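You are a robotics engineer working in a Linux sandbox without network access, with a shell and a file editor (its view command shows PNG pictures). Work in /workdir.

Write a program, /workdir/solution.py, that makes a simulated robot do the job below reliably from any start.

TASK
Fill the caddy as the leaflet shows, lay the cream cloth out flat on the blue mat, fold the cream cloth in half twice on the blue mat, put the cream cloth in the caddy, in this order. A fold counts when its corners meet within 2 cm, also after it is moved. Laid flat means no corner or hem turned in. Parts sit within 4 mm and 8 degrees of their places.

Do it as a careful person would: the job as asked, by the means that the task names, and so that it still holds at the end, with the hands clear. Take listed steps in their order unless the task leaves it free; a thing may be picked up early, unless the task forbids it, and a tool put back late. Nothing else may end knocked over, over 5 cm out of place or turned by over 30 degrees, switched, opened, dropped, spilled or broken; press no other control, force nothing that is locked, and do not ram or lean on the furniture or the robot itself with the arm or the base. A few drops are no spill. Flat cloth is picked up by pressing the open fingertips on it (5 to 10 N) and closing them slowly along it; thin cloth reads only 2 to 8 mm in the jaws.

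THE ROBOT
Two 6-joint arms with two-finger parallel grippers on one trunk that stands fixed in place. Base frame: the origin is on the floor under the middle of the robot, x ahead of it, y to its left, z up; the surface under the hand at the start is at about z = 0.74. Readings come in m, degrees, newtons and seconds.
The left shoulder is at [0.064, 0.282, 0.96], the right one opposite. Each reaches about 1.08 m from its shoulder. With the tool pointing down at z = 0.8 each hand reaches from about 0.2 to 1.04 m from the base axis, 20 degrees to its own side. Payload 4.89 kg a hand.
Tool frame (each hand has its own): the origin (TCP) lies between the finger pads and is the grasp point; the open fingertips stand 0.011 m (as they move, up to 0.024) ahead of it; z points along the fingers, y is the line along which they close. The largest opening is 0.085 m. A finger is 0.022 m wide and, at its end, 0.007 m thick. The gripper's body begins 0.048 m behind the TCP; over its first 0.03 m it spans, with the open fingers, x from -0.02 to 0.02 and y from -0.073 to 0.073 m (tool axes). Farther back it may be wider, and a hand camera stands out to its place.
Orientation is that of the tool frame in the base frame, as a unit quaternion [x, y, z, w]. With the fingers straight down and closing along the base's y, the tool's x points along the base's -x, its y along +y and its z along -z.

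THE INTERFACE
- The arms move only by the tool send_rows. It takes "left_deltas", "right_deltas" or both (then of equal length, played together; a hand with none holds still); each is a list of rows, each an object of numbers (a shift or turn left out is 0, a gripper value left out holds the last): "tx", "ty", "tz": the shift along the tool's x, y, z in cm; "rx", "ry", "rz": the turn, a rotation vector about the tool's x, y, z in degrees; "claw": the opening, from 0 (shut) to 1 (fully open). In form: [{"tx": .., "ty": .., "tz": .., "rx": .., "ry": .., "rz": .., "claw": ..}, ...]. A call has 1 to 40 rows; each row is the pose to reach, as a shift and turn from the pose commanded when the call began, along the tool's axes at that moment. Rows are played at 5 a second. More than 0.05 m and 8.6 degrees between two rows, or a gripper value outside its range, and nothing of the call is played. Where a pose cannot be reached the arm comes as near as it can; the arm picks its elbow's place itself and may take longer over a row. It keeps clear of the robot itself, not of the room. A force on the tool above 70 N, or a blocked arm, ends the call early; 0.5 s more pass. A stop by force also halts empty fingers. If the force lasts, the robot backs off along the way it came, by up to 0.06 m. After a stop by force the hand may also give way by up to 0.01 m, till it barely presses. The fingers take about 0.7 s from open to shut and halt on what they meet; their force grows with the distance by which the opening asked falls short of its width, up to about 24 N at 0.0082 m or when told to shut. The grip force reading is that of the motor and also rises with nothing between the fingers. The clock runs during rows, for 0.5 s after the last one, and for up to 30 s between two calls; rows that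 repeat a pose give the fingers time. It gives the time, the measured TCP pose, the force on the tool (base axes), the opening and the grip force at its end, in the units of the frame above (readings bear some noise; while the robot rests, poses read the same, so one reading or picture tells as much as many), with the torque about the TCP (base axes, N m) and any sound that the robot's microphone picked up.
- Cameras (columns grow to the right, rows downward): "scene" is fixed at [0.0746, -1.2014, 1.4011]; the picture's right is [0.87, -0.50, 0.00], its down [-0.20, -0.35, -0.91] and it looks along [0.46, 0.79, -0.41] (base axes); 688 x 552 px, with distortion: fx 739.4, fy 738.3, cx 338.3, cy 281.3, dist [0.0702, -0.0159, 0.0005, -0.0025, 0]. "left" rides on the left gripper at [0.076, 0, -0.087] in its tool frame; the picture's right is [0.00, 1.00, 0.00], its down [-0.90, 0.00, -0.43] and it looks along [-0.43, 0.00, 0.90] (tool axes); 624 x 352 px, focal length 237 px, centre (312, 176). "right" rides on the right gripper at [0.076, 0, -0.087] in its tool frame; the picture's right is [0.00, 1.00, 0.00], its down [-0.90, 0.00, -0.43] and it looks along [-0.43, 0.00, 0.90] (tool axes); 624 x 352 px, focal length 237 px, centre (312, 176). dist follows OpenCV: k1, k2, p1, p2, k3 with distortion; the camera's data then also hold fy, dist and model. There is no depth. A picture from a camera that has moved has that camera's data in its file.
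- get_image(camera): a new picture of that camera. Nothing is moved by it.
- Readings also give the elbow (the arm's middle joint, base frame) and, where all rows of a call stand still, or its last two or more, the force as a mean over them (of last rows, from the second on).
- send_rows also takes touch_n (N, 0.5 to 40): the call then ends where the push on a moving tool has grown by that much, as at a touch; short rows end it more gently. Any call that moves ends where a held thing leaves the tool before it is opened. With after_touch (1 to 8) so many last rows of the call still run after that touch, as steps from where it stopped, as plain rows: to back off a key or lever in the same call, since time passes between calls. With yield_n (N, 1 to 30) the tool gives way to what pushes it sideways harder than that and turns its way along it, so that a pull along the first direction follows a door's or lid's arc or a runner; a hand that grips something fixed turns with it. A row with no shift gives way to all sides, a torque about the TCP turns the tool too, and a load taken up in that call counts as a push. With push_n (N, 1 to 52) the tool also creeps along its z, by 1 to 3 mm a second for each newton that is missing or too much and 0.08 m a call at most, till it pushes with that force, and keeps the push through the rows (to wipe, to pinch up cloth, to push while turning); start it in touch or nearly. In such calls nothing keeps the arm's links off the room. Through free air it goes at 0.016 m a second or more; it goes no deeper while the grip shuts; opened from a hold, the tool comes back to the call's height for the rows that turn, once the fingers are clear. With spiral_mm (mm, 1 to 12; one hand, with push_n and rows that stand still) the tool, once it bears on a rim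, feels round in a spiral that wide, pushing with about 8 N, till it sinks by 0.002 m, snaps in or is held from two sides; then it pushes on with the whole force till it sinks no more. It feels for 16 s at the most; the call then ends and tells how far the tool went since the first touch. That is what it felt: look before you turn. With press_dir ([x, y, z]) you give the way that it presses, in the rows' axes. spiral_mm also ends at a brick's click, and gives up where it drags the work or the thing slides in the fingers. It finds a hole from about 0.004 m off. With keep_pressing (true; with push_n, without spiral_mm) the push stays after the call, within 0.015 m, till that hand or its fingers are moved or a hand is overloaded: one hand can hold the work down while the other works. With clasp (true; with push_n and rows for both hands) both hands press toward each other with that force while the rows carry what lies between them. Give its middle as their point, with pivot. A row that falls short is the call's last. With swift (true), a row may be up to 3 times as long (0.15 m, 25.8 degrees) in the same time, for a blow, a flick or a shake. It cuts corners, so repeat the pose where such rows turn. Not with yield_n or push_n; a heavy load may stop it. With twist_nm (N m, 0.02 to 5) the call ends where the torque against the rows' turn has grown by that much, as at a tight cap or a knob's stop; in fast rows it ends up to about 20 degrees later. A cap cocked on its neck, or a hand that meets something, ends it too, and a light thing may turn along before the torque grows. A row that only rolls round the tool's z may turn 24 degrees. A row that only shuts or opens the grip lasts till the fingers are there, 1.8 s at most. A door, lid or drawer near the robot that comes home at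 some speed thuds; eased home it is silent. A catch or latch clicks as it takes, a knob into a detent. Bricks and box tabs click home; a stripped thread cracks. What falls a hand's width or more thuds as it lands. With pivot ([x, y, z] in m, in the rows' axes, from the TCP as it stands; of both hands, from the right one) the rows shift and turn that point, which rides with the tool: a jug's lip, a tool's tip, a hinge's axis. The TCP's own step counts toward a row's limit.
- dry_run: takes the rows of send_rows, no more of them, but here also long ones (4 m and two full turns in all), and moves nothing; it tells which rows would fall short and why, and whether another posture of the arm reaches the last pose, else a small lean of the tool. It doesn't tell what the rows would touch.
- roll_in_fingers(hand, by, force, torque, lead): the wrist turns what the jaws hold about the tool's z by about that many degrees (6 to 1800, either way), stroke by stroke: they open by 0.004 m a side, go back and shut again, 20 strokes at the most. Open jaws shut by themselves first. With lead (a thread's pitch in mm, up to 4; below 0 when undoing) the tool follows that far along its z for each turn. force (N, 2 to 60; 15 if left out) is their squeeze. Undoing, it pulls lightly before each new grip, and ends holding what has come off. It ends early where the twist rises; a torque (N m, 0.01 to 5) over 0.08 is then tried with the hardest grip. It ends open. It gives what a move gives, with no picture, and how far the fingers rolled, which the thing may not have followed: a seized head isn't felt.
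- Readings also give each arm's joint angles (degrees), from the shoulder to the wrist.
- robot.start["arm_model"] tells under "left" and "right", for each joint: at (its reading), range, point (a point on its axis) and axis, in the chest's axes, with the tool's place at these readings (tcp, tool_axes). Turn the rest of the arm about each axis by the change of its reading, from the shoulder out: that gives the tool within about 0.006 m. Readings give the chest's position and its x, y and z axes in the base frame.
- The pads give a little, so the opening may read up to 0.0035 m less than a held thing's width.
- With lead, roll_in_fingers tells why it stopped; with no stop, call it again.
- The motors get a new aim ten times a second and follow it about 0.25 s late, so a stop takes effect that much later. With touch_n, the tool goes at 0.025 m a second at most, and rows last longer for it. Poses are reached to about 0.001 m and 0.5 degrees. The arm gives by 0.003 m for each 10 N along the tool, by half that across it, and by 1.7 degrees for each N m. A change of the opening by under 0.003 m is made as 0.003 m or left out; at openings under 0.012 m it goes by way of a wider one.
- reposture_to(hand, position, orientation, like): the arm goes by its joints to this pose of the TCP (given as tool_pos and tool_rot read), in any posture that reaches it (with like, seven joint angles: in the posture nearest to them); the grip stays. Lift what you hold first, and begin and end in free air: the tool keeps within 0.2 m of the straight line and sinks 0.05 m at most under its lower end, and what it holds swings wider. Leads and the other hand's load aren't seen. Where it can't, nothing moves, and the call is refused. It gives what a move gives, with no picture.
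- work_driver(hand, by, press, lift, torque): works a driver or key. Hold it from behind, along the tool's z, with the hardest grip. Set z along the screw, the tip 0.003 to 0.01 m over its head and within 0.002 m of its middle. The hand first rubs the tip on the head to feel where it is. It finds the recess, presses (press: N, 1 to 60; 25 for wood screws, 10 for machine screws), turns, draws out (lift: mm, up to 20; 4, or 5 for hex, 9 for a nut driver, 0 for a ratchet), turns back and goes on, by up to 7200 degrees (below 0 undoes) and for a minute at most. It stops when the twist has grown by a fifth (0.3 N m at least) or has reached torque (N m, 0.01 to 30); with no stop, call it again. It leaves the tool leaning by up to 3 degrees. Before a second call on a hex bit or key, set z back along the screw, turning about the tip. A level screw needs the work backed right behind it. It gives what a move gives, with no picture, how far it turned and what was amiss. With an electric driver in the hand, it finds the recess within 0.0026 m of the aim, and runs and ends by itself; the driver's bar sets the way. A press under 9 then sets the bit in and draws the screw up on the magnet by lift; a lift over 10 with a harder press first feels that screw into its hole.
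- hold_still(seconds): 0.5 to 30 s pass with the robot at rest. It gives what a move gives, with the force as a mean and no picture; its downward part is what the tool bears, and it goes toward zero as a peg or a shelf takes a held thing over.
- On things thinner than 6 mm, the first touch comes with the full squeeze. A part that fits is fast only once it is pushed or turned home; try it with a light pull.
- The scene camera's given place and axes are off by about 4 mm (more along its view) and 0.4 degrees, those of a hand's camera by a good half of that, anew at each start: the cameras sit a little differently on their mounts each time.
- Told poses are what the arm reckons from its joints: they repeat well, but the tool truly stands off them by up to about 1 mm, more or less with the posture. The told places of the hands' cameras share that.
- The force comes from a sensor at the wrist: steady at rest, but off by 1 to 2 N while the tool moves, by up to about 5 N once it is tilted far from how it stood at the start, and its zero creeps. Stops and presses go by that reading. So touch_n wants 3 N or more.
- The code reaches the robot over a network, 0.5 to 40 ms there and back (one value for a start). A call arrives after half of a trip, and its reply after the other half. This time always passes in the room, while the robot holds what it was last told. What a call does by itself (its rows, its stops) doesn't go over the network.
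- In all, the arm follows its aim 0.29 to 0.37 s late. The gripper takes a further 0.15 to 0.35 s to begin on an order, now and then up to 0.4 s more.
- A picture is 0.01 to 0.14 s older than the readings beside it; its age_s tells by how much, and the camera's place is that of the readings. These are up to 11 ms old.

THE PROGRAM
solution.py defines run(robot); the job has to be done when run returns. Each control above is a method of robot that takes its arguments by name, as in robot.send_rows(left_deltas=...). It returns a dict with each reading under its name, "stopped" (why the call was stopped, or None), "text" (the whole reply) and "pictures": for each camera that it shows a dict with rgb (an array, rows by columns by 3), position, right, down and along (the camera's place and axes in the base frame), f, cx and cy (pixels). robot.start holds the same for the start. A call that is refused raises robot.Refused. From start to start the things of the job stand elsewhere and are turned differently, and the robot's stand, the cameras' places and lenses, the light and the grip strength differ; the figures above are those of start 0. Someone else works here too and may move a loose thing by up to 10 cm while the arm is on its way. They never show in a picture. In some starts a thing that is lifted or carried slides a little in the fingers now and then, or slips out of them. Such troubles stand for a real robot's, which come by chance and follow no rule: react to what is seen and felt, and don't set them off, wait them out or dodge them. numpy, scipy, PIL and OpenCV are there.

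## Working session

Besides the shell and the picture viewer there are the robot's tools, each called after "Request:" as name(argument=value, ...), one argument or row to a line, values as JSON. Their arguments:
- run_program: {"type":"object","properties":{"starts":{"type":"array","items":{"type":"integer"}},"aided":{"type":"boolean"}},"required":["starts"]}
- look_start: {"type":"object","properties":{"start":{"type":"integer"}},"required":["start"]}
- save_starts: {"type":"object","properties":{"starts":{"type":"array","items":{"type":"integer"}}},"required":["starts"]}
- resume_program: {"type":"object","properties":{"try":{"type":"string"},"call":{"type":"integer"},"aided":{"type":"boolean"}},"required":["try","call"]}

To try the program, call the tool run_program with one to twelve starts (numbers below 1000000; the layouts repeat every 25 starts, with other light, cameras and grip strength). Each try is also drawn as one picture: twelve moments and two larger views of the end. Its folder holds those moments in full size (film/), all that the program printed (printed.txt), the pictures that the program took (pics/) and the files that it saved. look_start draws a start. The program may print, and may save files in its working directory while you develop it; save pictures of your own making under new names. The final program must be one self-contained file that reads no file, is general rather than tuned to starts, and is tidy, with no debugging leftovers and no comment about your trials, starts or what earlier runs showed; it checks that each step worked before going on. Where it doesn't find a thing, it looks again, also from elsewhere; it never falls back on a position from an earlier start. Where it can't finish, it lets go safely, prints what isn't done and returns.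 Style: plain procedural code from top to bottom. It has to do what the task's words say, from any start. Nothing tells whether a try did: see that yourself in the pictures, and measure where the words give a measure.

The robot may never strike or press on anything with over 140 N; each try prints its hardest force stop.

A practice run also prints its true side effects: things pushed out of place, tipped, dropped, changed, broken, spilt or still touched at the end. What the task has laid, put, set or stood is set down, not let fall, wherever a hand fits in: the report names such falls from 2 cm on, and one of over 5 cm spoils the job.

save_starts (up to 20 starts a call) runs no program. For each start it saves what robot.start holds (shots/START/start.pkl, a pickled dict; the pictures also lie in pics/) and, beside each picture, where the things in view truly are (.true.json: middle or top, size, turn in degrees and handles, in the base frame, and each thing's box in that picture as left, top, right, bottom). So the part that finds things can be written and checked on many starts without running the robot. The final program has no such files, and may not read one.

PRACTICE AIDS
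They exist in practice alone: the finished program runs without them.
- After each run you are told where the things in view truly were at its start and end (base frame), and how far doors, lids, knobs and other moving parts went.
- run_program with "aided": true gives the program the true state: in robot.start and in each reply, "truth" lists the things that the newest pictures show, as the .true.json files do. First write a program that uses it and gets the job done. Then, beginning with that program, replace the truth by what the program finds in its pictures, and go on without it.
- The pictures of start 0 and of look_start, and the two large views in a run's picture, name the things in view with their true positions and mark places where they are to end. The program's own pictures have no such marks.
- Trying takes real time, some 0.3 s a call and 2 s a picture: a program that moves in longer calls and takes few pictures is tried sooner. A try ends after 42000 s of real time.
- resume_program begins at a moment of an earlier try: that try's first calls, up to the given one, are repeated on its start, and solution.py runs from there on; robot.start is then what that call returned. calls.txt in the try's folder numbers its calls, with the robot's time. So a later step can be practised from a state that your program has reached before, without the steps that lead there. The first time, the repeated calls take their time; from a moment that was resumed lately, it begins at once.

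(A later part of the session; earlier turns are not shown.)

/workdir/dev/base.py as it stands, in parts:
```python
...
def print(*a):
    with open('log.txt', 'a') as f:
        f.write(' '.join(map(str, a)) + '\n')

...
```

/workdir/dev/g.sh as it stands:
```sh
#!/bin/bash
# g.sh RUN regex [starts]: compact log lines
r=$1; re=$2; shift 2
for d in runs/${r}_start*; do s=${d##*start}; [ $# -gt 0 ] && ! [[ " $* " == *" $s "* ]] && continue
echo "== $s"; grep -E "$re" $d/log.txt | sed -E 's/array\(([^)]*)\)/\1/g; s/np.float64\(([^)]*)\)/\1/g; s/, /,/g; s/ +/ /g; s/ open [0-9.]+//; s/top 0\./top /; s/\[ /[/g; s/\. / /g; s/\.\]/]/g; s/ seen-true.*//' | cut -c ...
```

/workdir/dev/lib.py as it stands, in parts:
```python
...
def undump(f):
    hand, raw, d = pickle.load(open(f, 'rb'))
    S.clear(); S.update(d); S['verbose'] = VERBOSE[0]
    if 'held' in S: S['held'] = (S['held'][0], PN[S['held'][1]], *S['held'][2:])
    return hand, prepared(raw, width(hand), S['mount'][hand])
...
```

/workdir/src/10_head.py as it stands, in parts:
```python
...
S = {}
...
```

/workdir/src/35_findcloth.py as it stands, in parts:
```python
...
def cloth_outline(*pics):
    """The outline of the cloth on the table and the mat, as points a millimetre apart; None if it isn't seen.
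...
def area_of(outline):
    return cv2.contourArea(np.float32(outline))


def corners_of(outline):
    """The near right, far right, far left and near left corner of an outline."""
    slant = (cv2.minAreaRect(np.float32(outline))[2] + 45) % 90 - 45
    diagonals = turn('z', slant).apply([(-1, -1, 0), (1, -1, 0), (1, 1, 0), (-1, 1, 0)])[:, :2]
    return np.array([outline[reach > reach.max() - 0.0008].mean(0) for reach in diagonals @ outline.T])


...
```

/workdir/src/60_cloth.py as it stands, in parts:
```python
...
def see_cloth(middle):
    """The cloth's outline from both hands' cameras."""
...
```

```bash
cd /workdir; for s in 3 4 22 18 34; do echo "=== $s"; cut -c1-330 runs/053_start$s/log.txt | sed -E 's/array\(([^)]*)\)/\1/g; s/ +/ /g' | tail -n 16; done; ls runs/053_start4 | head -50
```

```text
=== 3
 9.8 calibrated left [-0.6455 1.5544 -0.1783] [0.0487 0.0946 0.0837] 0.7736 [ 0.7251 -0.0551 0.744 ]
 19.6 calibrated right [ 1.7344 -0.6681 -0.1726] [ 0.0223 -0.012 -0.0196] 0.8179 [ 0.7249 -0.0549 0.744 ]
 22.7 edge -0.2147
 22.7 VARIANT 0.004 0.045
 29.2 cloth 0.03649 true [[-168, 221, -3], [-36, 211, -3], [-10, 443, -3], [-175, 448, -1]] open 0.41 top 0.781 PAIRS [-132. 10.] [-165. 5.] seen-true [[1, 0], [2, 1], [0, -1], [0, -1]]
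 42.4 cloth 0.0745 true [[-154, 226, -3], [117, 227, -3], [110, 552, -3], [-122, 527, 14]] open 0.84 top 0.766 sides 271 325 234 303 seen-true [[1, 1], [-2, 0], [-1, -1], [-7, -3]]
 48.7 7mm [(0.0072, 0.7), (0.0068, 0.2)]
 50.2 pinched [(0.0012, 21.), (0.0016, 27.5)]
 52.1 eased [(0.0012, 21., np.float64(3.1)), (0.0016, 27.5, np.float64(2.0))]
 57.8 hang true [[-212, -170, 33], [-208, -174, 209], [-208, 161, 192], [-238, 164, 33]] open 0.11 top 1.002 sides 176 335 162 335
 57.8 GAVE UP the cloth is not in the fingers
=== 4
 37.5 pinched [(0.0019, 29.3), (0.0017, 34.)]
 39.3 eased [(0.0017, 29.3, np.float64(1.6)), (0.0017, 33.6, np.float64(2.2))]
 43.8 hang true [[-235, -154, 19], [-207, -170, 218], [-203, 171, 223], [-234, 184, 31]] open 0.13 top 1.002 sides 202 341 195 338
 55.1 cloth 0.0634 true [[-158, -162, 1], [21, -165, 15], [37, 168, 11], [-163, 176, 1]] open 0.69 top 0.76 sides 180 333 200 338 seen-true [[0, 1], [7, 0], [2, -1], [1, -1]]
 67.6 cloth 0.09272 true [[-153, -166, 1], [123, -169, 1], [119, 171, 1], [-161, 175, 1]] open 1.0 top 0.749 sides 276 340 280 341 seen-true [[-1, 2], [0, 2], [1, 0], [0, -1]]
 67.6 sides [338.0725 277.0162 337.5181 280.5218]
 67.6 FOLD1
 77.3 7mm [(0.0065, 1.1), (0.0055, 1.)]
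 78.6 pinched [(0.0019, 30.), (0.0019, 33.8)]
 80.4 eased [(0.0019, 30., np.float64(1.3)), (0.0019, 34.2, np.float64(2.0))]
 80.4 mid ['left', 'right'] true [[-156, -149, 1], [125, -154, 1], [119, 157, 1], [-162, 161, 1]] open 0.94 top 0.763 sides 281 311 281 310 [[-0.1327, 0.0048, 0.0017], [0.1102, 0.0017, 0.002 ]]
 83.1 hang true [[-231, -90, 13], [43, -79, 9], [38, -77, 11], [-241, -72, 8]] open 0.08 top 0.924 B-T near [-10. 18. -5.] far [-5. 2.]
 87.6 laid true [[-229, -28, -6], [51, -22, 2], [43, -21, 1], [-235, -31, -15]] open 0.51 top 0.762 B-T near [-6. -3. -9.] far [-8. 1.]
 96.2 cloth 0.04363 true [[-229, -28, -7], [50, -22, 2], [43, -21, 1], [-234, -31, -15]] open 0.52 top 0.758 B-T near [-5. -3. -8.] far [-7. 1.] seen-true [[14, -1], [1, 2], [8, 166], [19, 171]]
 96.2 FOLD2
 104.3 GAVE UP stopped in row 13 (left hand): the held thing left the tool; the commanded pose is now the measured one
=== 22
 36.8 pinched [(0.0016, 26.8), (0.0019, 28.3)]
 38.6 eased [(0.0016, 26.7, np.float64(0.4)), (0.0019, 29., np.float64(2.5))]
 43.1 hang true [[-235, -141, 20], [-214, -169, 219], [-178, 156, 230], [-220, 199, 50]] open 0.16 top 1.002 sides 202 327 190 342
 54.4 cloth 0.06459 true [[-162, -149, 1], [35, -171, 12], [38, 162, 1], [-148, 192, 1]] open 0.7 top 0.763 sides 199 333 188 341 seen-true [[1, 1], [1, 1], [0, 0], [1, 1]]
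 65.7 cloth 0.09363 true [[-147, -158, 1], [130, -171, 1], [135, 168, 1], [-145, 183, 1]] open 1.0 top 0.749 sides 277 339 280 341 seen-true [[-1, 1], [1, 1], [1, 0], [0, 0]]
 65.7 sides [340.0132 279.3027 337.53 280.9279]
 65.7 FOLD1
 76.8 7mm [(0.004, 1.4), (0.006, 0.)]
 78.0 pinched [(0.0019, 29.), (0.0019, 26.7)]
 79.9 eased [(0.0019, 29.1, np.float64(0.0)), (0.0019, 27.2, np.float64(1.0))]
 79.9 mid ['left', 'right'] true [[-149, -143, 1], [132, -158, 1], [136, 152, 1], [-145, 170, 1]] open 0.94 top 0.763 sides 281 310 282 313 [[-0.1231, 0.0116, 0.0011], [ 0.1227, -0.0017, 0.0017]]
 82.6 hang true [[-228, -39, 13], [46, -22, 11], [40, -23, 12], [-240, -26, 9]] open 0.07 top 0.924 B-T near [-12. 13. -4.] far [-6. -1.]
 87.1 laid true [[-225, 18, -4], [55, 23, 1], [44, 24, 1], [-234, 15, -12]] open 0.52 top 0.764 B-T near [-9. -3. -8.] far [-11. 1.]
 95.7 cloth 0.04458 true [[-225, 17, -4], [55, 23, 1], [44, 25, 1], [-234, 15, -11]] open 0.53 top 0.757 B-T near [-9. -2. -7.] far [-11. 2.] seen-true [[10, -1], [1, 2], [11, 166], [19, 170]]
 95.7 FOLD2
 103.6 GAVE UP stopped in row 13 (right hand): the held thing left the tool; the commanded pose is now the measured one
=== 18
 38.1 7mm [(0.0038, 0.9), (0.0048, 3.3)]
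 43.7 pinched [(0.0016, 26.9), (0.0048, 3.)]
 45.6 eased [(0.0013, 26.9, np.float64(0.7)), (0.0019, 26.6, np.float64(2.6))]
 50.2 hang true [[-225, -149, 19], [-205, -171, 221], [-201, 162, 208], [-230, 191, 38]] open 0.1 top 1.003 sides 204 333 175 341
 61.4 cloth 0.06548 true [[-158, -162, 1], [30, -169, 15], [33, 166, 1], [-163, 180, 1]] open 0.72 top 0.765 sides 189 335 196 342 seen-true [[1, 2], [2, 2], [0, -1], [1, 1]]
 73.3 cloth 0.09335 true [[-154, -165, 1], [126, -172, 1], [119, 168, 1], [-157, 176, 1]] open 1.0 top 0.75 sides 280 340 276 341 seen-true [[-1, 1], [0, 2], [1, 0], [0, 0]]
 73.3 sides [340.0059 280.5753 338.0533 276.6306]
 73.3 FOLD1
 83.2 7mm [(0.0045, 1.9), (0.0061, 2.1)]
 84.5 pinched [(0.0019, 27.1), (0.0019, 27.1)]
 86.3 eased [(0.0019, 27.1, np.float64(1.1)), (0.0019, 26.5, np.float64(3.0))]
 86.3 mid ['left', 'right'] true [[-156, -150, 1], [126, -157, 1], [120, 154, 1], [-158, 162, 1]] open 0.94 top 0.761 sides 282 311 278 312 [[-0.1305, 0.0057, 0.0018], [ 0.1148, -0.0011, 0.0011]]
 88.8 hang true [[-231, -36, 11], [42, -19, 10], [37, -20, 11], [-241, -34, 7]] open 0.07 top 0.923 B-T near [-10. 2. -4.] far [-5. -1.]
 93.2 laid true [[-227, 15, -5], [54, 23, 1], [43, 26, 1], [-235, 13, -11]] open 0.51 top 0.771 B-T near [-8. -2. -6.] far [-11. 3.]
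 94.5 short left [ 0.0001 -0.0165 -0.0598] left_joint angles: [8.3, 32.3, 0.0, 116.5, 153.7, 60.5, 9.9] right_joint angles: [34.7, 76.3, 0.0, 26.7, 104.2, 125.7, 28.8] right hand out of reach, approached as far as the arm can: row 3 (row 3: the arm would meet the other arm; short by 0.011 m and 2.0 degrees) left joints allow a 
 94.5 GAVE UP the left hand fell short of its goal
=== 34
 82.6 mid ['left', 'right'] true [[-147, -148, 1], [134, -164, 1], [137, 148, 1], [-142, 164, 1]] open 0.93 top 0.764 sides 281 312 279 312 [[-0.1204, 0.0061, 0.0009], [ 0.1264, -0.0066, 0.0014]]
 85.3 hang true [[-228, -42, 12], [49, -24, 9], [39, -23, 11], [-239, -23, 8]] open 0.08 top 0.923 B-T near [-11. 19. -4.] far [-10. 1.]
 89.8 laid true [[-225, 17, -5], [55, 23, 1], [44, 24, 1], [-233, 14, -11]] open 0.52 top 0.763 B-T near [-8. -3. -6.] far [-11. 1.]
 98.6 cloth 0.0446 true [[-225, 16, -4], [55, 23, 1], [44, 24, 1], [-233, 14, -11]] open 0.53 top 0.757 B-T near [-8. -2. -7.] far [-11. 1.] seen-true [[10, -3], [0, 1], [10, 167], [18, 172]]
 98.6 FOLD2
 108.0 gripped [(0.002, 32.2, [ 1.9, 1.1, -1.3]), (0.002, 33., [ 0.5, 0.5, -0.3])] true [[-215, 19, 19], [55, 23, 1], [44, 24, 1], [-217, 15, 21]] open 0.51 top 0.765 B-T near [-2. -4. 2.] far [-11. 1.]
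 112.8 nearly [53. 23.] at [31, 25, 35] [[-18, 4, 32], [23, -2, -34], [13, -1, -34], [-17, 0, 36]] top 0.816 SPREAD 81
 114.9 placed [0.0208 0.0378 0.0097] at [39, 24, 14] [[-12, 3, 10], [15, -1, -13], [5, 0, -13], [-10, -1, 14]] top 0.772 SPREAD 37
 121.4 cloth 0.02429 at [47, 25, 3] [[-2, 4, 0], [7, -2, -2], [-3, -1, -2], [0, -1, 2]] top 0.762 SPREAD 11
 121.4 STOW
 129.1 lopsided 2 -0.1515
 132.7 9mm 0.0088 9.5
 138.4 gathered 0.0088 9.3 at [48, 66, 7] [[-3, 1, 3], [6, 2, 2], [-5, -4, -7], [0, 1, 3]] top 0.77 SPREAD 15
 145.3 over true [[-3, -342, 51], [7, -342, 49], [51, -205, 4], [-6, -345, 58]] open 0.25 top 0.813 PAIRS [-10. 0.] [ -57. -140.]
 147.4 laid 0.0072 4.5 true [[-1, -432, 18], [8, -432, 16], [52, -265, 2], [-4, -433, 26]] open 0.25 top 0.784 PAIRS [-9. 0.] [ -56. -168.]
 153.8 END true [[-6, -452, 7], [4, -450, 2], [52, -265, 2], [-8, -458, 2]] open 0.27 top 0.785 PAIRS [-10. -2.] [ -60. -193.]
calls.txt
d001_calibrate.pkl
d002_calibrate.pkl
d003_calibrate.pkl
d004_calibrate.pkl
d005_calibrate.pkl
d006_calibrate.pkl
d007_first_found.pkl
d008_first_found.pkl
d009_see_cloth.pkl
d010_see_cloth.pkl
d011_see_cloth.pkl
d012_see_cloth.pkl
d013_see_cloth.pkl
d014_see_cloth.pkl
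d015_see_cloth.pkl
d016_see_cloth.pkl
d017_second_fold.pkl
film
film.png
log.txt
pics
printed.txt
solution.py
```

```bash
cd /workdir; tail -n 4 runs/053_start3/calls.txt | cut -c1-600; echo; tail -n 3 runs/053_start4/calls.txt | cut -c1-600; cat runs/053_start3/printed.txt | head; for s in 43; do cut -c1-900 runs/053_start$s/log.txt | tail -n 2; done; cut -c1-1200 runs/053_start18/log.txt | tail -n 2;  W=260 dev/g.sh 053 'STOW|lopsided|9mm|gathered|over |laid 0|END' 9 20 29 47
```

```text
31 48.7 s send_rows
32 50.2 s send_rows
33 52.1 s send_rows
34 57.8 s send_rows

56 100.8 s send_rows
57 100.9 s get_image
58 104.3 s send_rows
  92.5 short left [ 0.0004 -0.0165 -0.0599] left_joint angles: [8.3, 32.3, 0.0, 116.7, 154.1, 60.4, 9.9] right_joint angles: [34.6, 75.5, 0.0, 28.1, 104.4, 125.0, 29.0] right hand out of reach, approached as far as the arm can: row 3 (row 3: the arm would meet the other arm; short by 0.013 m and 2.0 degrees) left joints allow a turn about the tool's z of: [30.0, -160.0] right joints allow a turn about the tool's z of: [140.0, -200.0]
  92.5 GAVE UP the left hand fell short of its goal
  94.5 short left [ 0.0001 -0.0165 -0.0598] left_joint angles: [8.3, 32.3, 0.0, 116.5, 153.7, 60.5, 9.9] right_joint angles: [34.7, 76.3, 0.0, 26.7, 104.2, 125.7, 28.8] right hand out of reach, approached as far as the arm can: row 3 (row 3: the arm would meet the other arm; short by 0.011 m and 2.0 degrees) left joints allow a turn about the tool's z of: [20.0, -160.0] right joints allow a turn about the tool's z of: [140.0, -200.0]
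  94.5 GAVE UP the left hand fell short of its goal
== 20
 132.0 STOW
 139.7 lopsided 2 -0.06734
 143.8 9mm 0.0085 0.4
 145.3 gathered 0.0044 27.1 at [42,-86,9] [[-3,0,5],[5,0,0],[0,2,-7],[-1,-1,3]] top 771 SPREAD 13
 150.1 over at [0,-348,51] [[-3,-1,4],[5,1,0],[-1,3,-7],[-1,-2,3]] top 814 SPREAD 12
 152.2 laid 0.0044 26.8 at [-2,-438,20] [[-3,-1,6],[6,1,-1],[0,3,-8],[-1,-4,4]] top 781 SPREAD 15
 158.5 END at [-2,-456,3] [[-1,-1,2],[6,0,-1],[0,7,-2],[-5,-7,-1]] top 772 SPREAD 15
== 29
 128.2 STOW
 135.9 lopsided 2 0.2828
 140.7 9mm 0.0103 4.9
 142.5 gathered 0.0084 31.0 at [42,22,9] [[-4,1,3],[7,-1,1],[-3,0,-7],[-2,0,3]] top 768 SPREAD 13
 148.8 over at [0,-344,49] [[-3,-1,3],[8,0,1],[-2,1,-7],[-1,-2,2]] top 807 SPREAD 13
 150.8 laid 0.0084 30.4 at [1,-433,19] [[-4,0,3],[7,1,1],[-2,1,-7],[-1,-1,3]] top 78 SPREAD 12
 157.0 END at [-5,-458,7] [[-5,-2,3],[7,1,-3],[1,9,-5],[-2,-6,5]] top 779 SPREAD 18
== 47
 117.8 STOW
 125.5 lopsided 2 -0.08081
 128.9 9mm 0.0083 4.6
 134.5 gathered 0.0083 4.2 at [42,55,11] [[-2,4,5],[5,-2,2],[-1,-2,-6],[0,1,0]] top 771 SPREAD 12
 141.2 over at [-5,-351,49] [[-2,3,4],[5,-1,0],[1,-2,-8],[-2,2,5]] top 813 SPREAD 14
 143.2 laid 0.0047 29.3 at [-3,-439,19] [[-3,3,4],[4,-2,1],[1,-3,-9],[-4,2,5]] top 781 SPREAD 16
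 149.3 END at [-5,-455,6] [[-1,-1,5],[4,1,-4],[1,7,-5],[-3,-8,3]] top 774 SPREAD 17
== 9
 114.0 STOW
 121.4 lopsided 2 -0.3082
 124.7 9mm 0.0099 4.9
 126.5 gathered 0.004 43.4 at [41,62,6] [[-3,-1,7],[5,-2,-5],[-2,4,-6],[0,-2,6]] top 77 SPREAD 14
 133.3 over at [-3,-344,47] [[-2,0,6],[5,-2,-6],[-3,3,-6],[2,-1,5]] top 813 SPREAD 14
 135.4 laid 0.004 42.7 at [0,-436,16] [[-3,1,6],[4,-3,-5],[-4,2,-6],[1,0,6]] top 781 SPREAD 14
 141.6 END at [-1,-454,3] [[-2,2,2],[5,-2,-1],[-2,7,-2],[-3,-6,-1]] top 774 SPREAD 13
```

View /workdir/runs/053_start3/film.png

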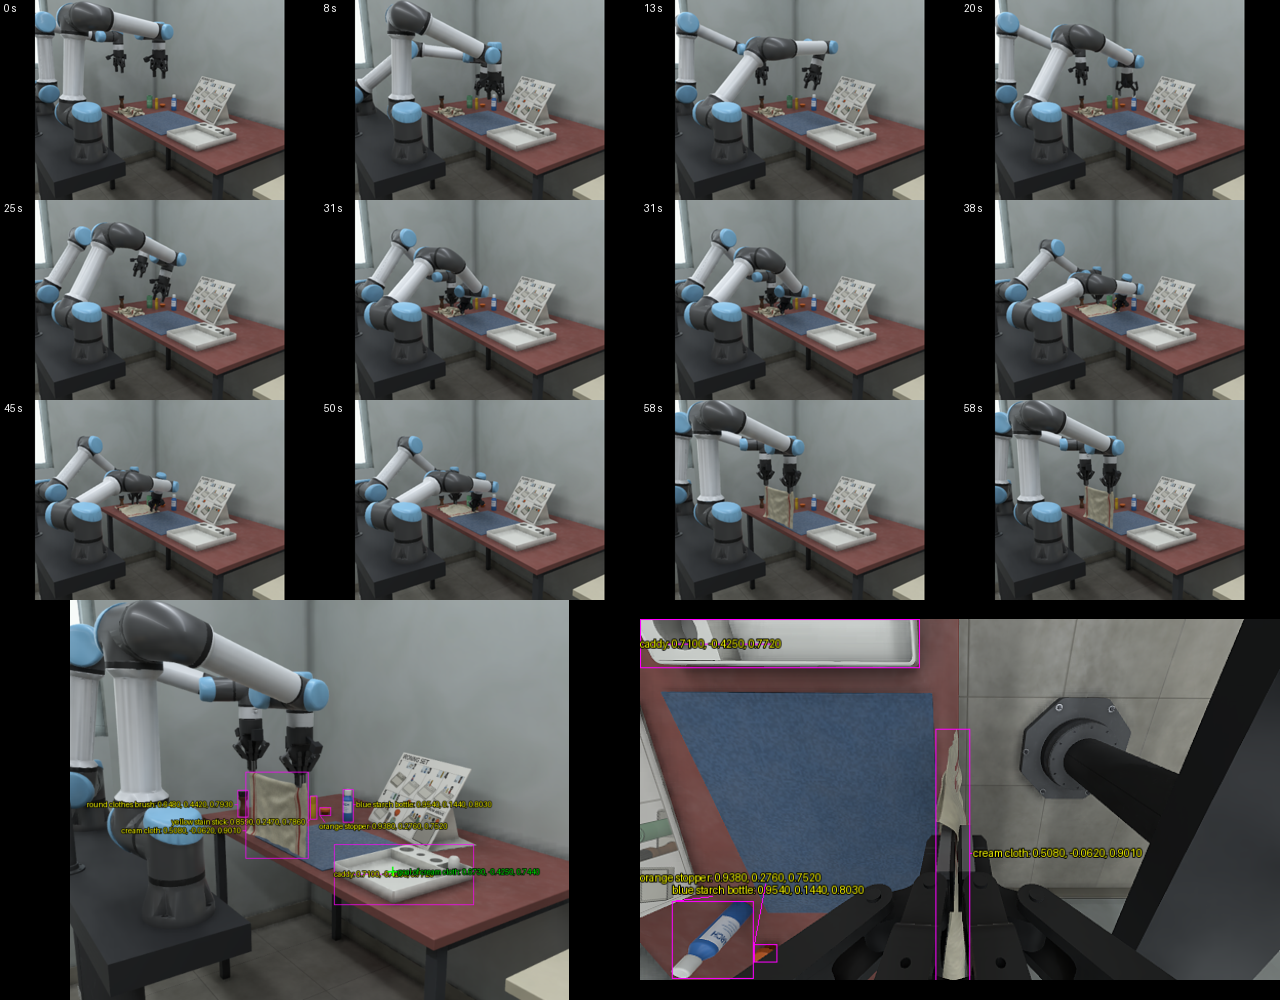

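```bash
cd /workdir; cat dev/t22.py; ls runs/053_start20/*.pkl | tail -3; ls runs/053_start20/film runs/053_start20/pics | head -40; python3 dev/t22.py 2 '053_start20/d*stow*' '053_start29/d*stow*' '053_start47/d*stow*' '053_start9/d*stow*'
```

```text
exec(open('/workdir/dev/lib.py').read())
ims=[]
for pat in sys.argv[2:]:
    for f in sorted(glob.glob('/workdir/runs/'+pat)):
        hand,p=undump(f); ims.append(p['rgb'][...,::-1].astype(np.uint8).copy()); cv2.putText(ims[-1],f.split('/')[-2][4:]+' '+f.split('/')[-1][:4]+' '+hand,(5,15),0,.5,(0,255,0))
tile(ims,int(sys.argv[1]))
runs/053_start20/d021_see_cloth.pkl
runs/053_start20/d022_see_cloth.pkl
runs/053_start20/d023_stow.pkl
runs/053_start20/film:
00_0s.png
01_13s.png
02_25s.png
03_41s.png
04_54s.png
05_66s.png
06_86s.png
07_97s.png
08_110s.png
09_126s.png
10_145s.png
11_158s.png

runs/053_start20/pics:
000_left.json
000_left.png
000_right.json
000_right.png
000_scene.json
000_scene.png
003_left.json
003_left.png
006_left.json
006_left.png
008_left.json
008_left.png
012_right.json
012_right.png
014_right.json
014_right.png
017_right.json
017_right.png
019_right.json
019_right.png
022_left.json
022_left.png
024_left.json
024_left.png
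025_right.json
```

View /workdir/view/a.png

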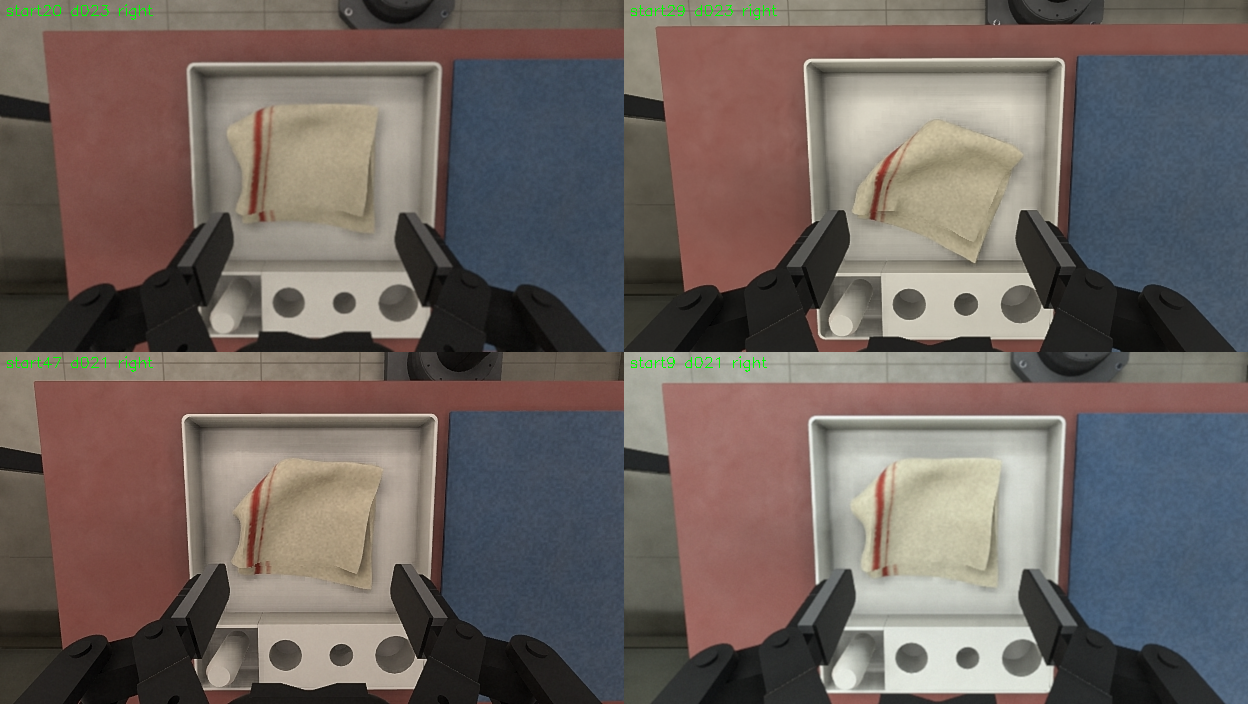

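```bash
cd /workdir; grep -h "left the tool" runs/*/log.txt runs/*/printed.txt 2>/dev/null | sed -E 's/^ *[0-9.]+ //; s/\[array.*//' | cut -c1-140 | sed -E 's/[0-9]+/N/g' | sort | uniq -c | sort -rn | head; grep -h "pinched\|gripped\|eased" runs/05*/log.txt | grep -oE "\(0\.00[0-9]+, [0-9.]+" | sed 's/(//' | awk -F, '{print $1}' | sort | uniq -c; grep -h "pinched" runs/0[45]*/log.txt | grep -E "\(0\., |\(0\.000|\(-0" | cut -c1-100 | head -20
```

```text
      5 TROUBLE stopped in row N (right hand): the held thing left the tool; the commanded pose is now the measured one 
      3 ['stopped in row N (right hand): the held thing left the tool; the commanded pose is now the measured one']
      2 [Ns sim N.N] lift stop=stopped in row N (right hand): the held thing left the tool; the commanded pose is now the measured one
      2 T stopped in row N (right hand): the held thing left the tool; the commanded pose is now the measured one
      2 GAVE UP stopped in row N (right hand): the held thing left the tool; the commanded pose is now the measured one
      2 GAVE UP stopped in row N (left hand): the held thing left the tool; the commanded pose is now the measured one
      1 [Ns sim N.N] hang stop=stopped in row N (right hand): the held thing left the tool; the commanded pose is now the measured one
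      1 TROUBLE stopped in row N (left hand): the held thing left the tool; the commanded pose is now the measured one 
      1 <run_path>.Trouble: stopped in row N (right hand): the held thing left the tool; the commanded pose is now the measured one
      1     push N.N l: wN.N gN.N zN.N Fz-N.N r: wN.N gN.N zN.N FzN.N stopped in row N (right hand): the held thing left the tool; the co
  47.4   pinched [(0.0016, array(24.2)), (0.0008, array(26.1))]
```

```bash
cd /workdir; cat dev/lib.py dev/t23.py; cat > dev/t25.py <<'EOF'
exec(open('/workdir/dev/lib.py').read())
for d in sorted(glob.glob('/workdir/runs/'+sys.argv[1]+'_start*')):
    fs=sorted(glob.glob(d+'/d*see_cloth.pkl'))
    for a,b in zip(fs[::2],fs[1::2]):
        o=cloth_outline(undump(a)[1],undump(b)[1])
        if o is None or area_of(o)>0.055: continue
        c=corners_of(o); sides=np.linalg.norm(c-np.roll(c,1,0),axis=1)
        print(d.split('start')[-1],a[-18:-14],round(area_of(o),4),np.round(sides*1000),np.round((c-S['mat'][:2])*1000).astype(int).tolist(), np.round(np.array(cv2.minAreaRect(np.float32(o))[1])*1000))
EOF
python3 dev/t25.py 053
```

```text
import glob, json, sys, re, os
for _f in sorted(glob.glob('/workdir/src/[0-8]*.py')) + ['/workdir/dev/devlog.py']:
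    exec(compile(open(_f).read(), _f, 'exec'))
np.set_printoptions(precision=4, suppress=True, linewidth=170)
def load(f, w=0.085, mount=np.zeros(6)):
    j = json.load(open(f.replace('.png', '.json')))
    j['rgb'] = cv2.imread(f)[..., ::-1].copy()
    p = prepared(j, w, mount); p['file'] = f
    return p
def draw(p, outline, place, rot, im=None, k=2, col=(0, 255, 0)):
    if im is None:
        im = cv2.resize((p['rgb'][..., ::-1] * (0.6 + 0.4 * p['clear'][..., None])).astype(np.uint8), None, fx=k, fy=k, interpolation=cv2.INTER_CUBIC)
    if outline is not None:
        for u in project(p, place + outline(p, place, rot).mean(1) @ rot.as_matrix().T):
            u = np.round((u + 0.5) * k - 0.5).astype(int)
            if 0 <= u[0] < im.shape[1] and 0 <= u[1] < im.shape[0]: im[u[1], u[0]] = col
    return im
def tile(ims, cols, out='/workdir/view/a.png'):
    h = max(i.shape[0] for i in ims); w = max(i.shape[1] for i in ims)
    T = np.zeros(((len(ims) + cols - 1) // cols * h, cols * w, 3), np.uint8)
    for k, i in enumerate(ims): T[k // cols * h:k // cols * h + i.shape[0], k % cols * w:k % cols * w + i.shape[1]] = i
    cv2.imwrite(out, T)
import pickle
PN = {p.name: p for p in PARTS}
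def undump(f):
    hand, raw, d = pickle.load(open(f, 'rb'))
    S.clear(); S.update(d); S['verbose'] = VERBOSE[0]
    if 'held' in S: S['held'] = (S['held'][0], PN[S['held'][1]], *S['held'][2:])
    return hand, prepared(raw, width(hand), S['mount'][hand])
VERBOSE = [False]
exec(open('/workdir/dev/lib.py').read())
pics=[undump(f)[1] for f in sys.argv[1:]]
o=cloth_outline(*pics)
ims=[]
for p in pics:
    im=draw(p,None,None,None,k=1)
    for u in project(p, np.c_[o, np.full(len(o),0.745)]).round().astype(int):
        if 0<=u[0]<im.shape[1] and 0<=u[1]<im.shape[0]: im[u[1],u[0]]=(0,255,0)
    ims.append(im)
tile(ims,2)
20 d017 0.0442 [174. 269. 164. 270.] [[-215, -132], [54, -119], [55, 44], [-215, 42]] [176. 272.]
20 d021 0.0241 [163. 136. 163. 147.] [[-84, -125], [52, -119], [54, 43], [-93, 37]] [153. 173.]
22 d015 0.0446 [169. 271. 167. 270.] [[-215, 16], [56, 25], [55, 191], [-215, 185]] [276. 174.]
29 d017 0.0436 [169. 267. 163. 268.] [[-215, -30], [52, -18], [53, 145], [-215, 139]] [273. 173.]
29 d021 0.024 [163. 135. 164. 148.] [[-86, -25], [49, -19], [52, 144], [-96, 137]] [151. 173.]
3 d009 0.0365 [226. 133. 231. 165.] [[-167, 221], [-34, 212], [-10, 442], [-175, 447]] [232. 188.]
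34 d015 0.0446 [173. 270. 167. 269.] [[-215, 13], [55, 24], [54, 191], [-215, 186]] [275. 176.]
34 d019 0.0243 [164. 137. 167. 147.] [[-83, 19], [54, 25], [54, 192], [-93, 183]] [151. 173.]
4 d015 0.0436 [169. 266. 165. 266.] [[-215, -29], [51, -20], [51, 145], [-215, 140]] [176. 268.]
47 d015 0.0446 [172. 269. 166. 272.] [[-215, 14], [54, 23], [57, 189], [-215, 186]] [276. 175.]
47 d019 0.0243 [163. 137. 166. 149.] [[-84, 19], [53, 24], [56, 190], [-93, 182]] [154. 172.]
9 d015 0.0438 [172. 267. 162. 267.] [[-215, 15], [52, 29], [52, 191], [-215, 187]] [177. 269.]
9 d019 0.0243 [164. 137. 162. 150.] [[-86, 22], [50, 29], [52, 191], [-98, 185]] [155. 172.]
```

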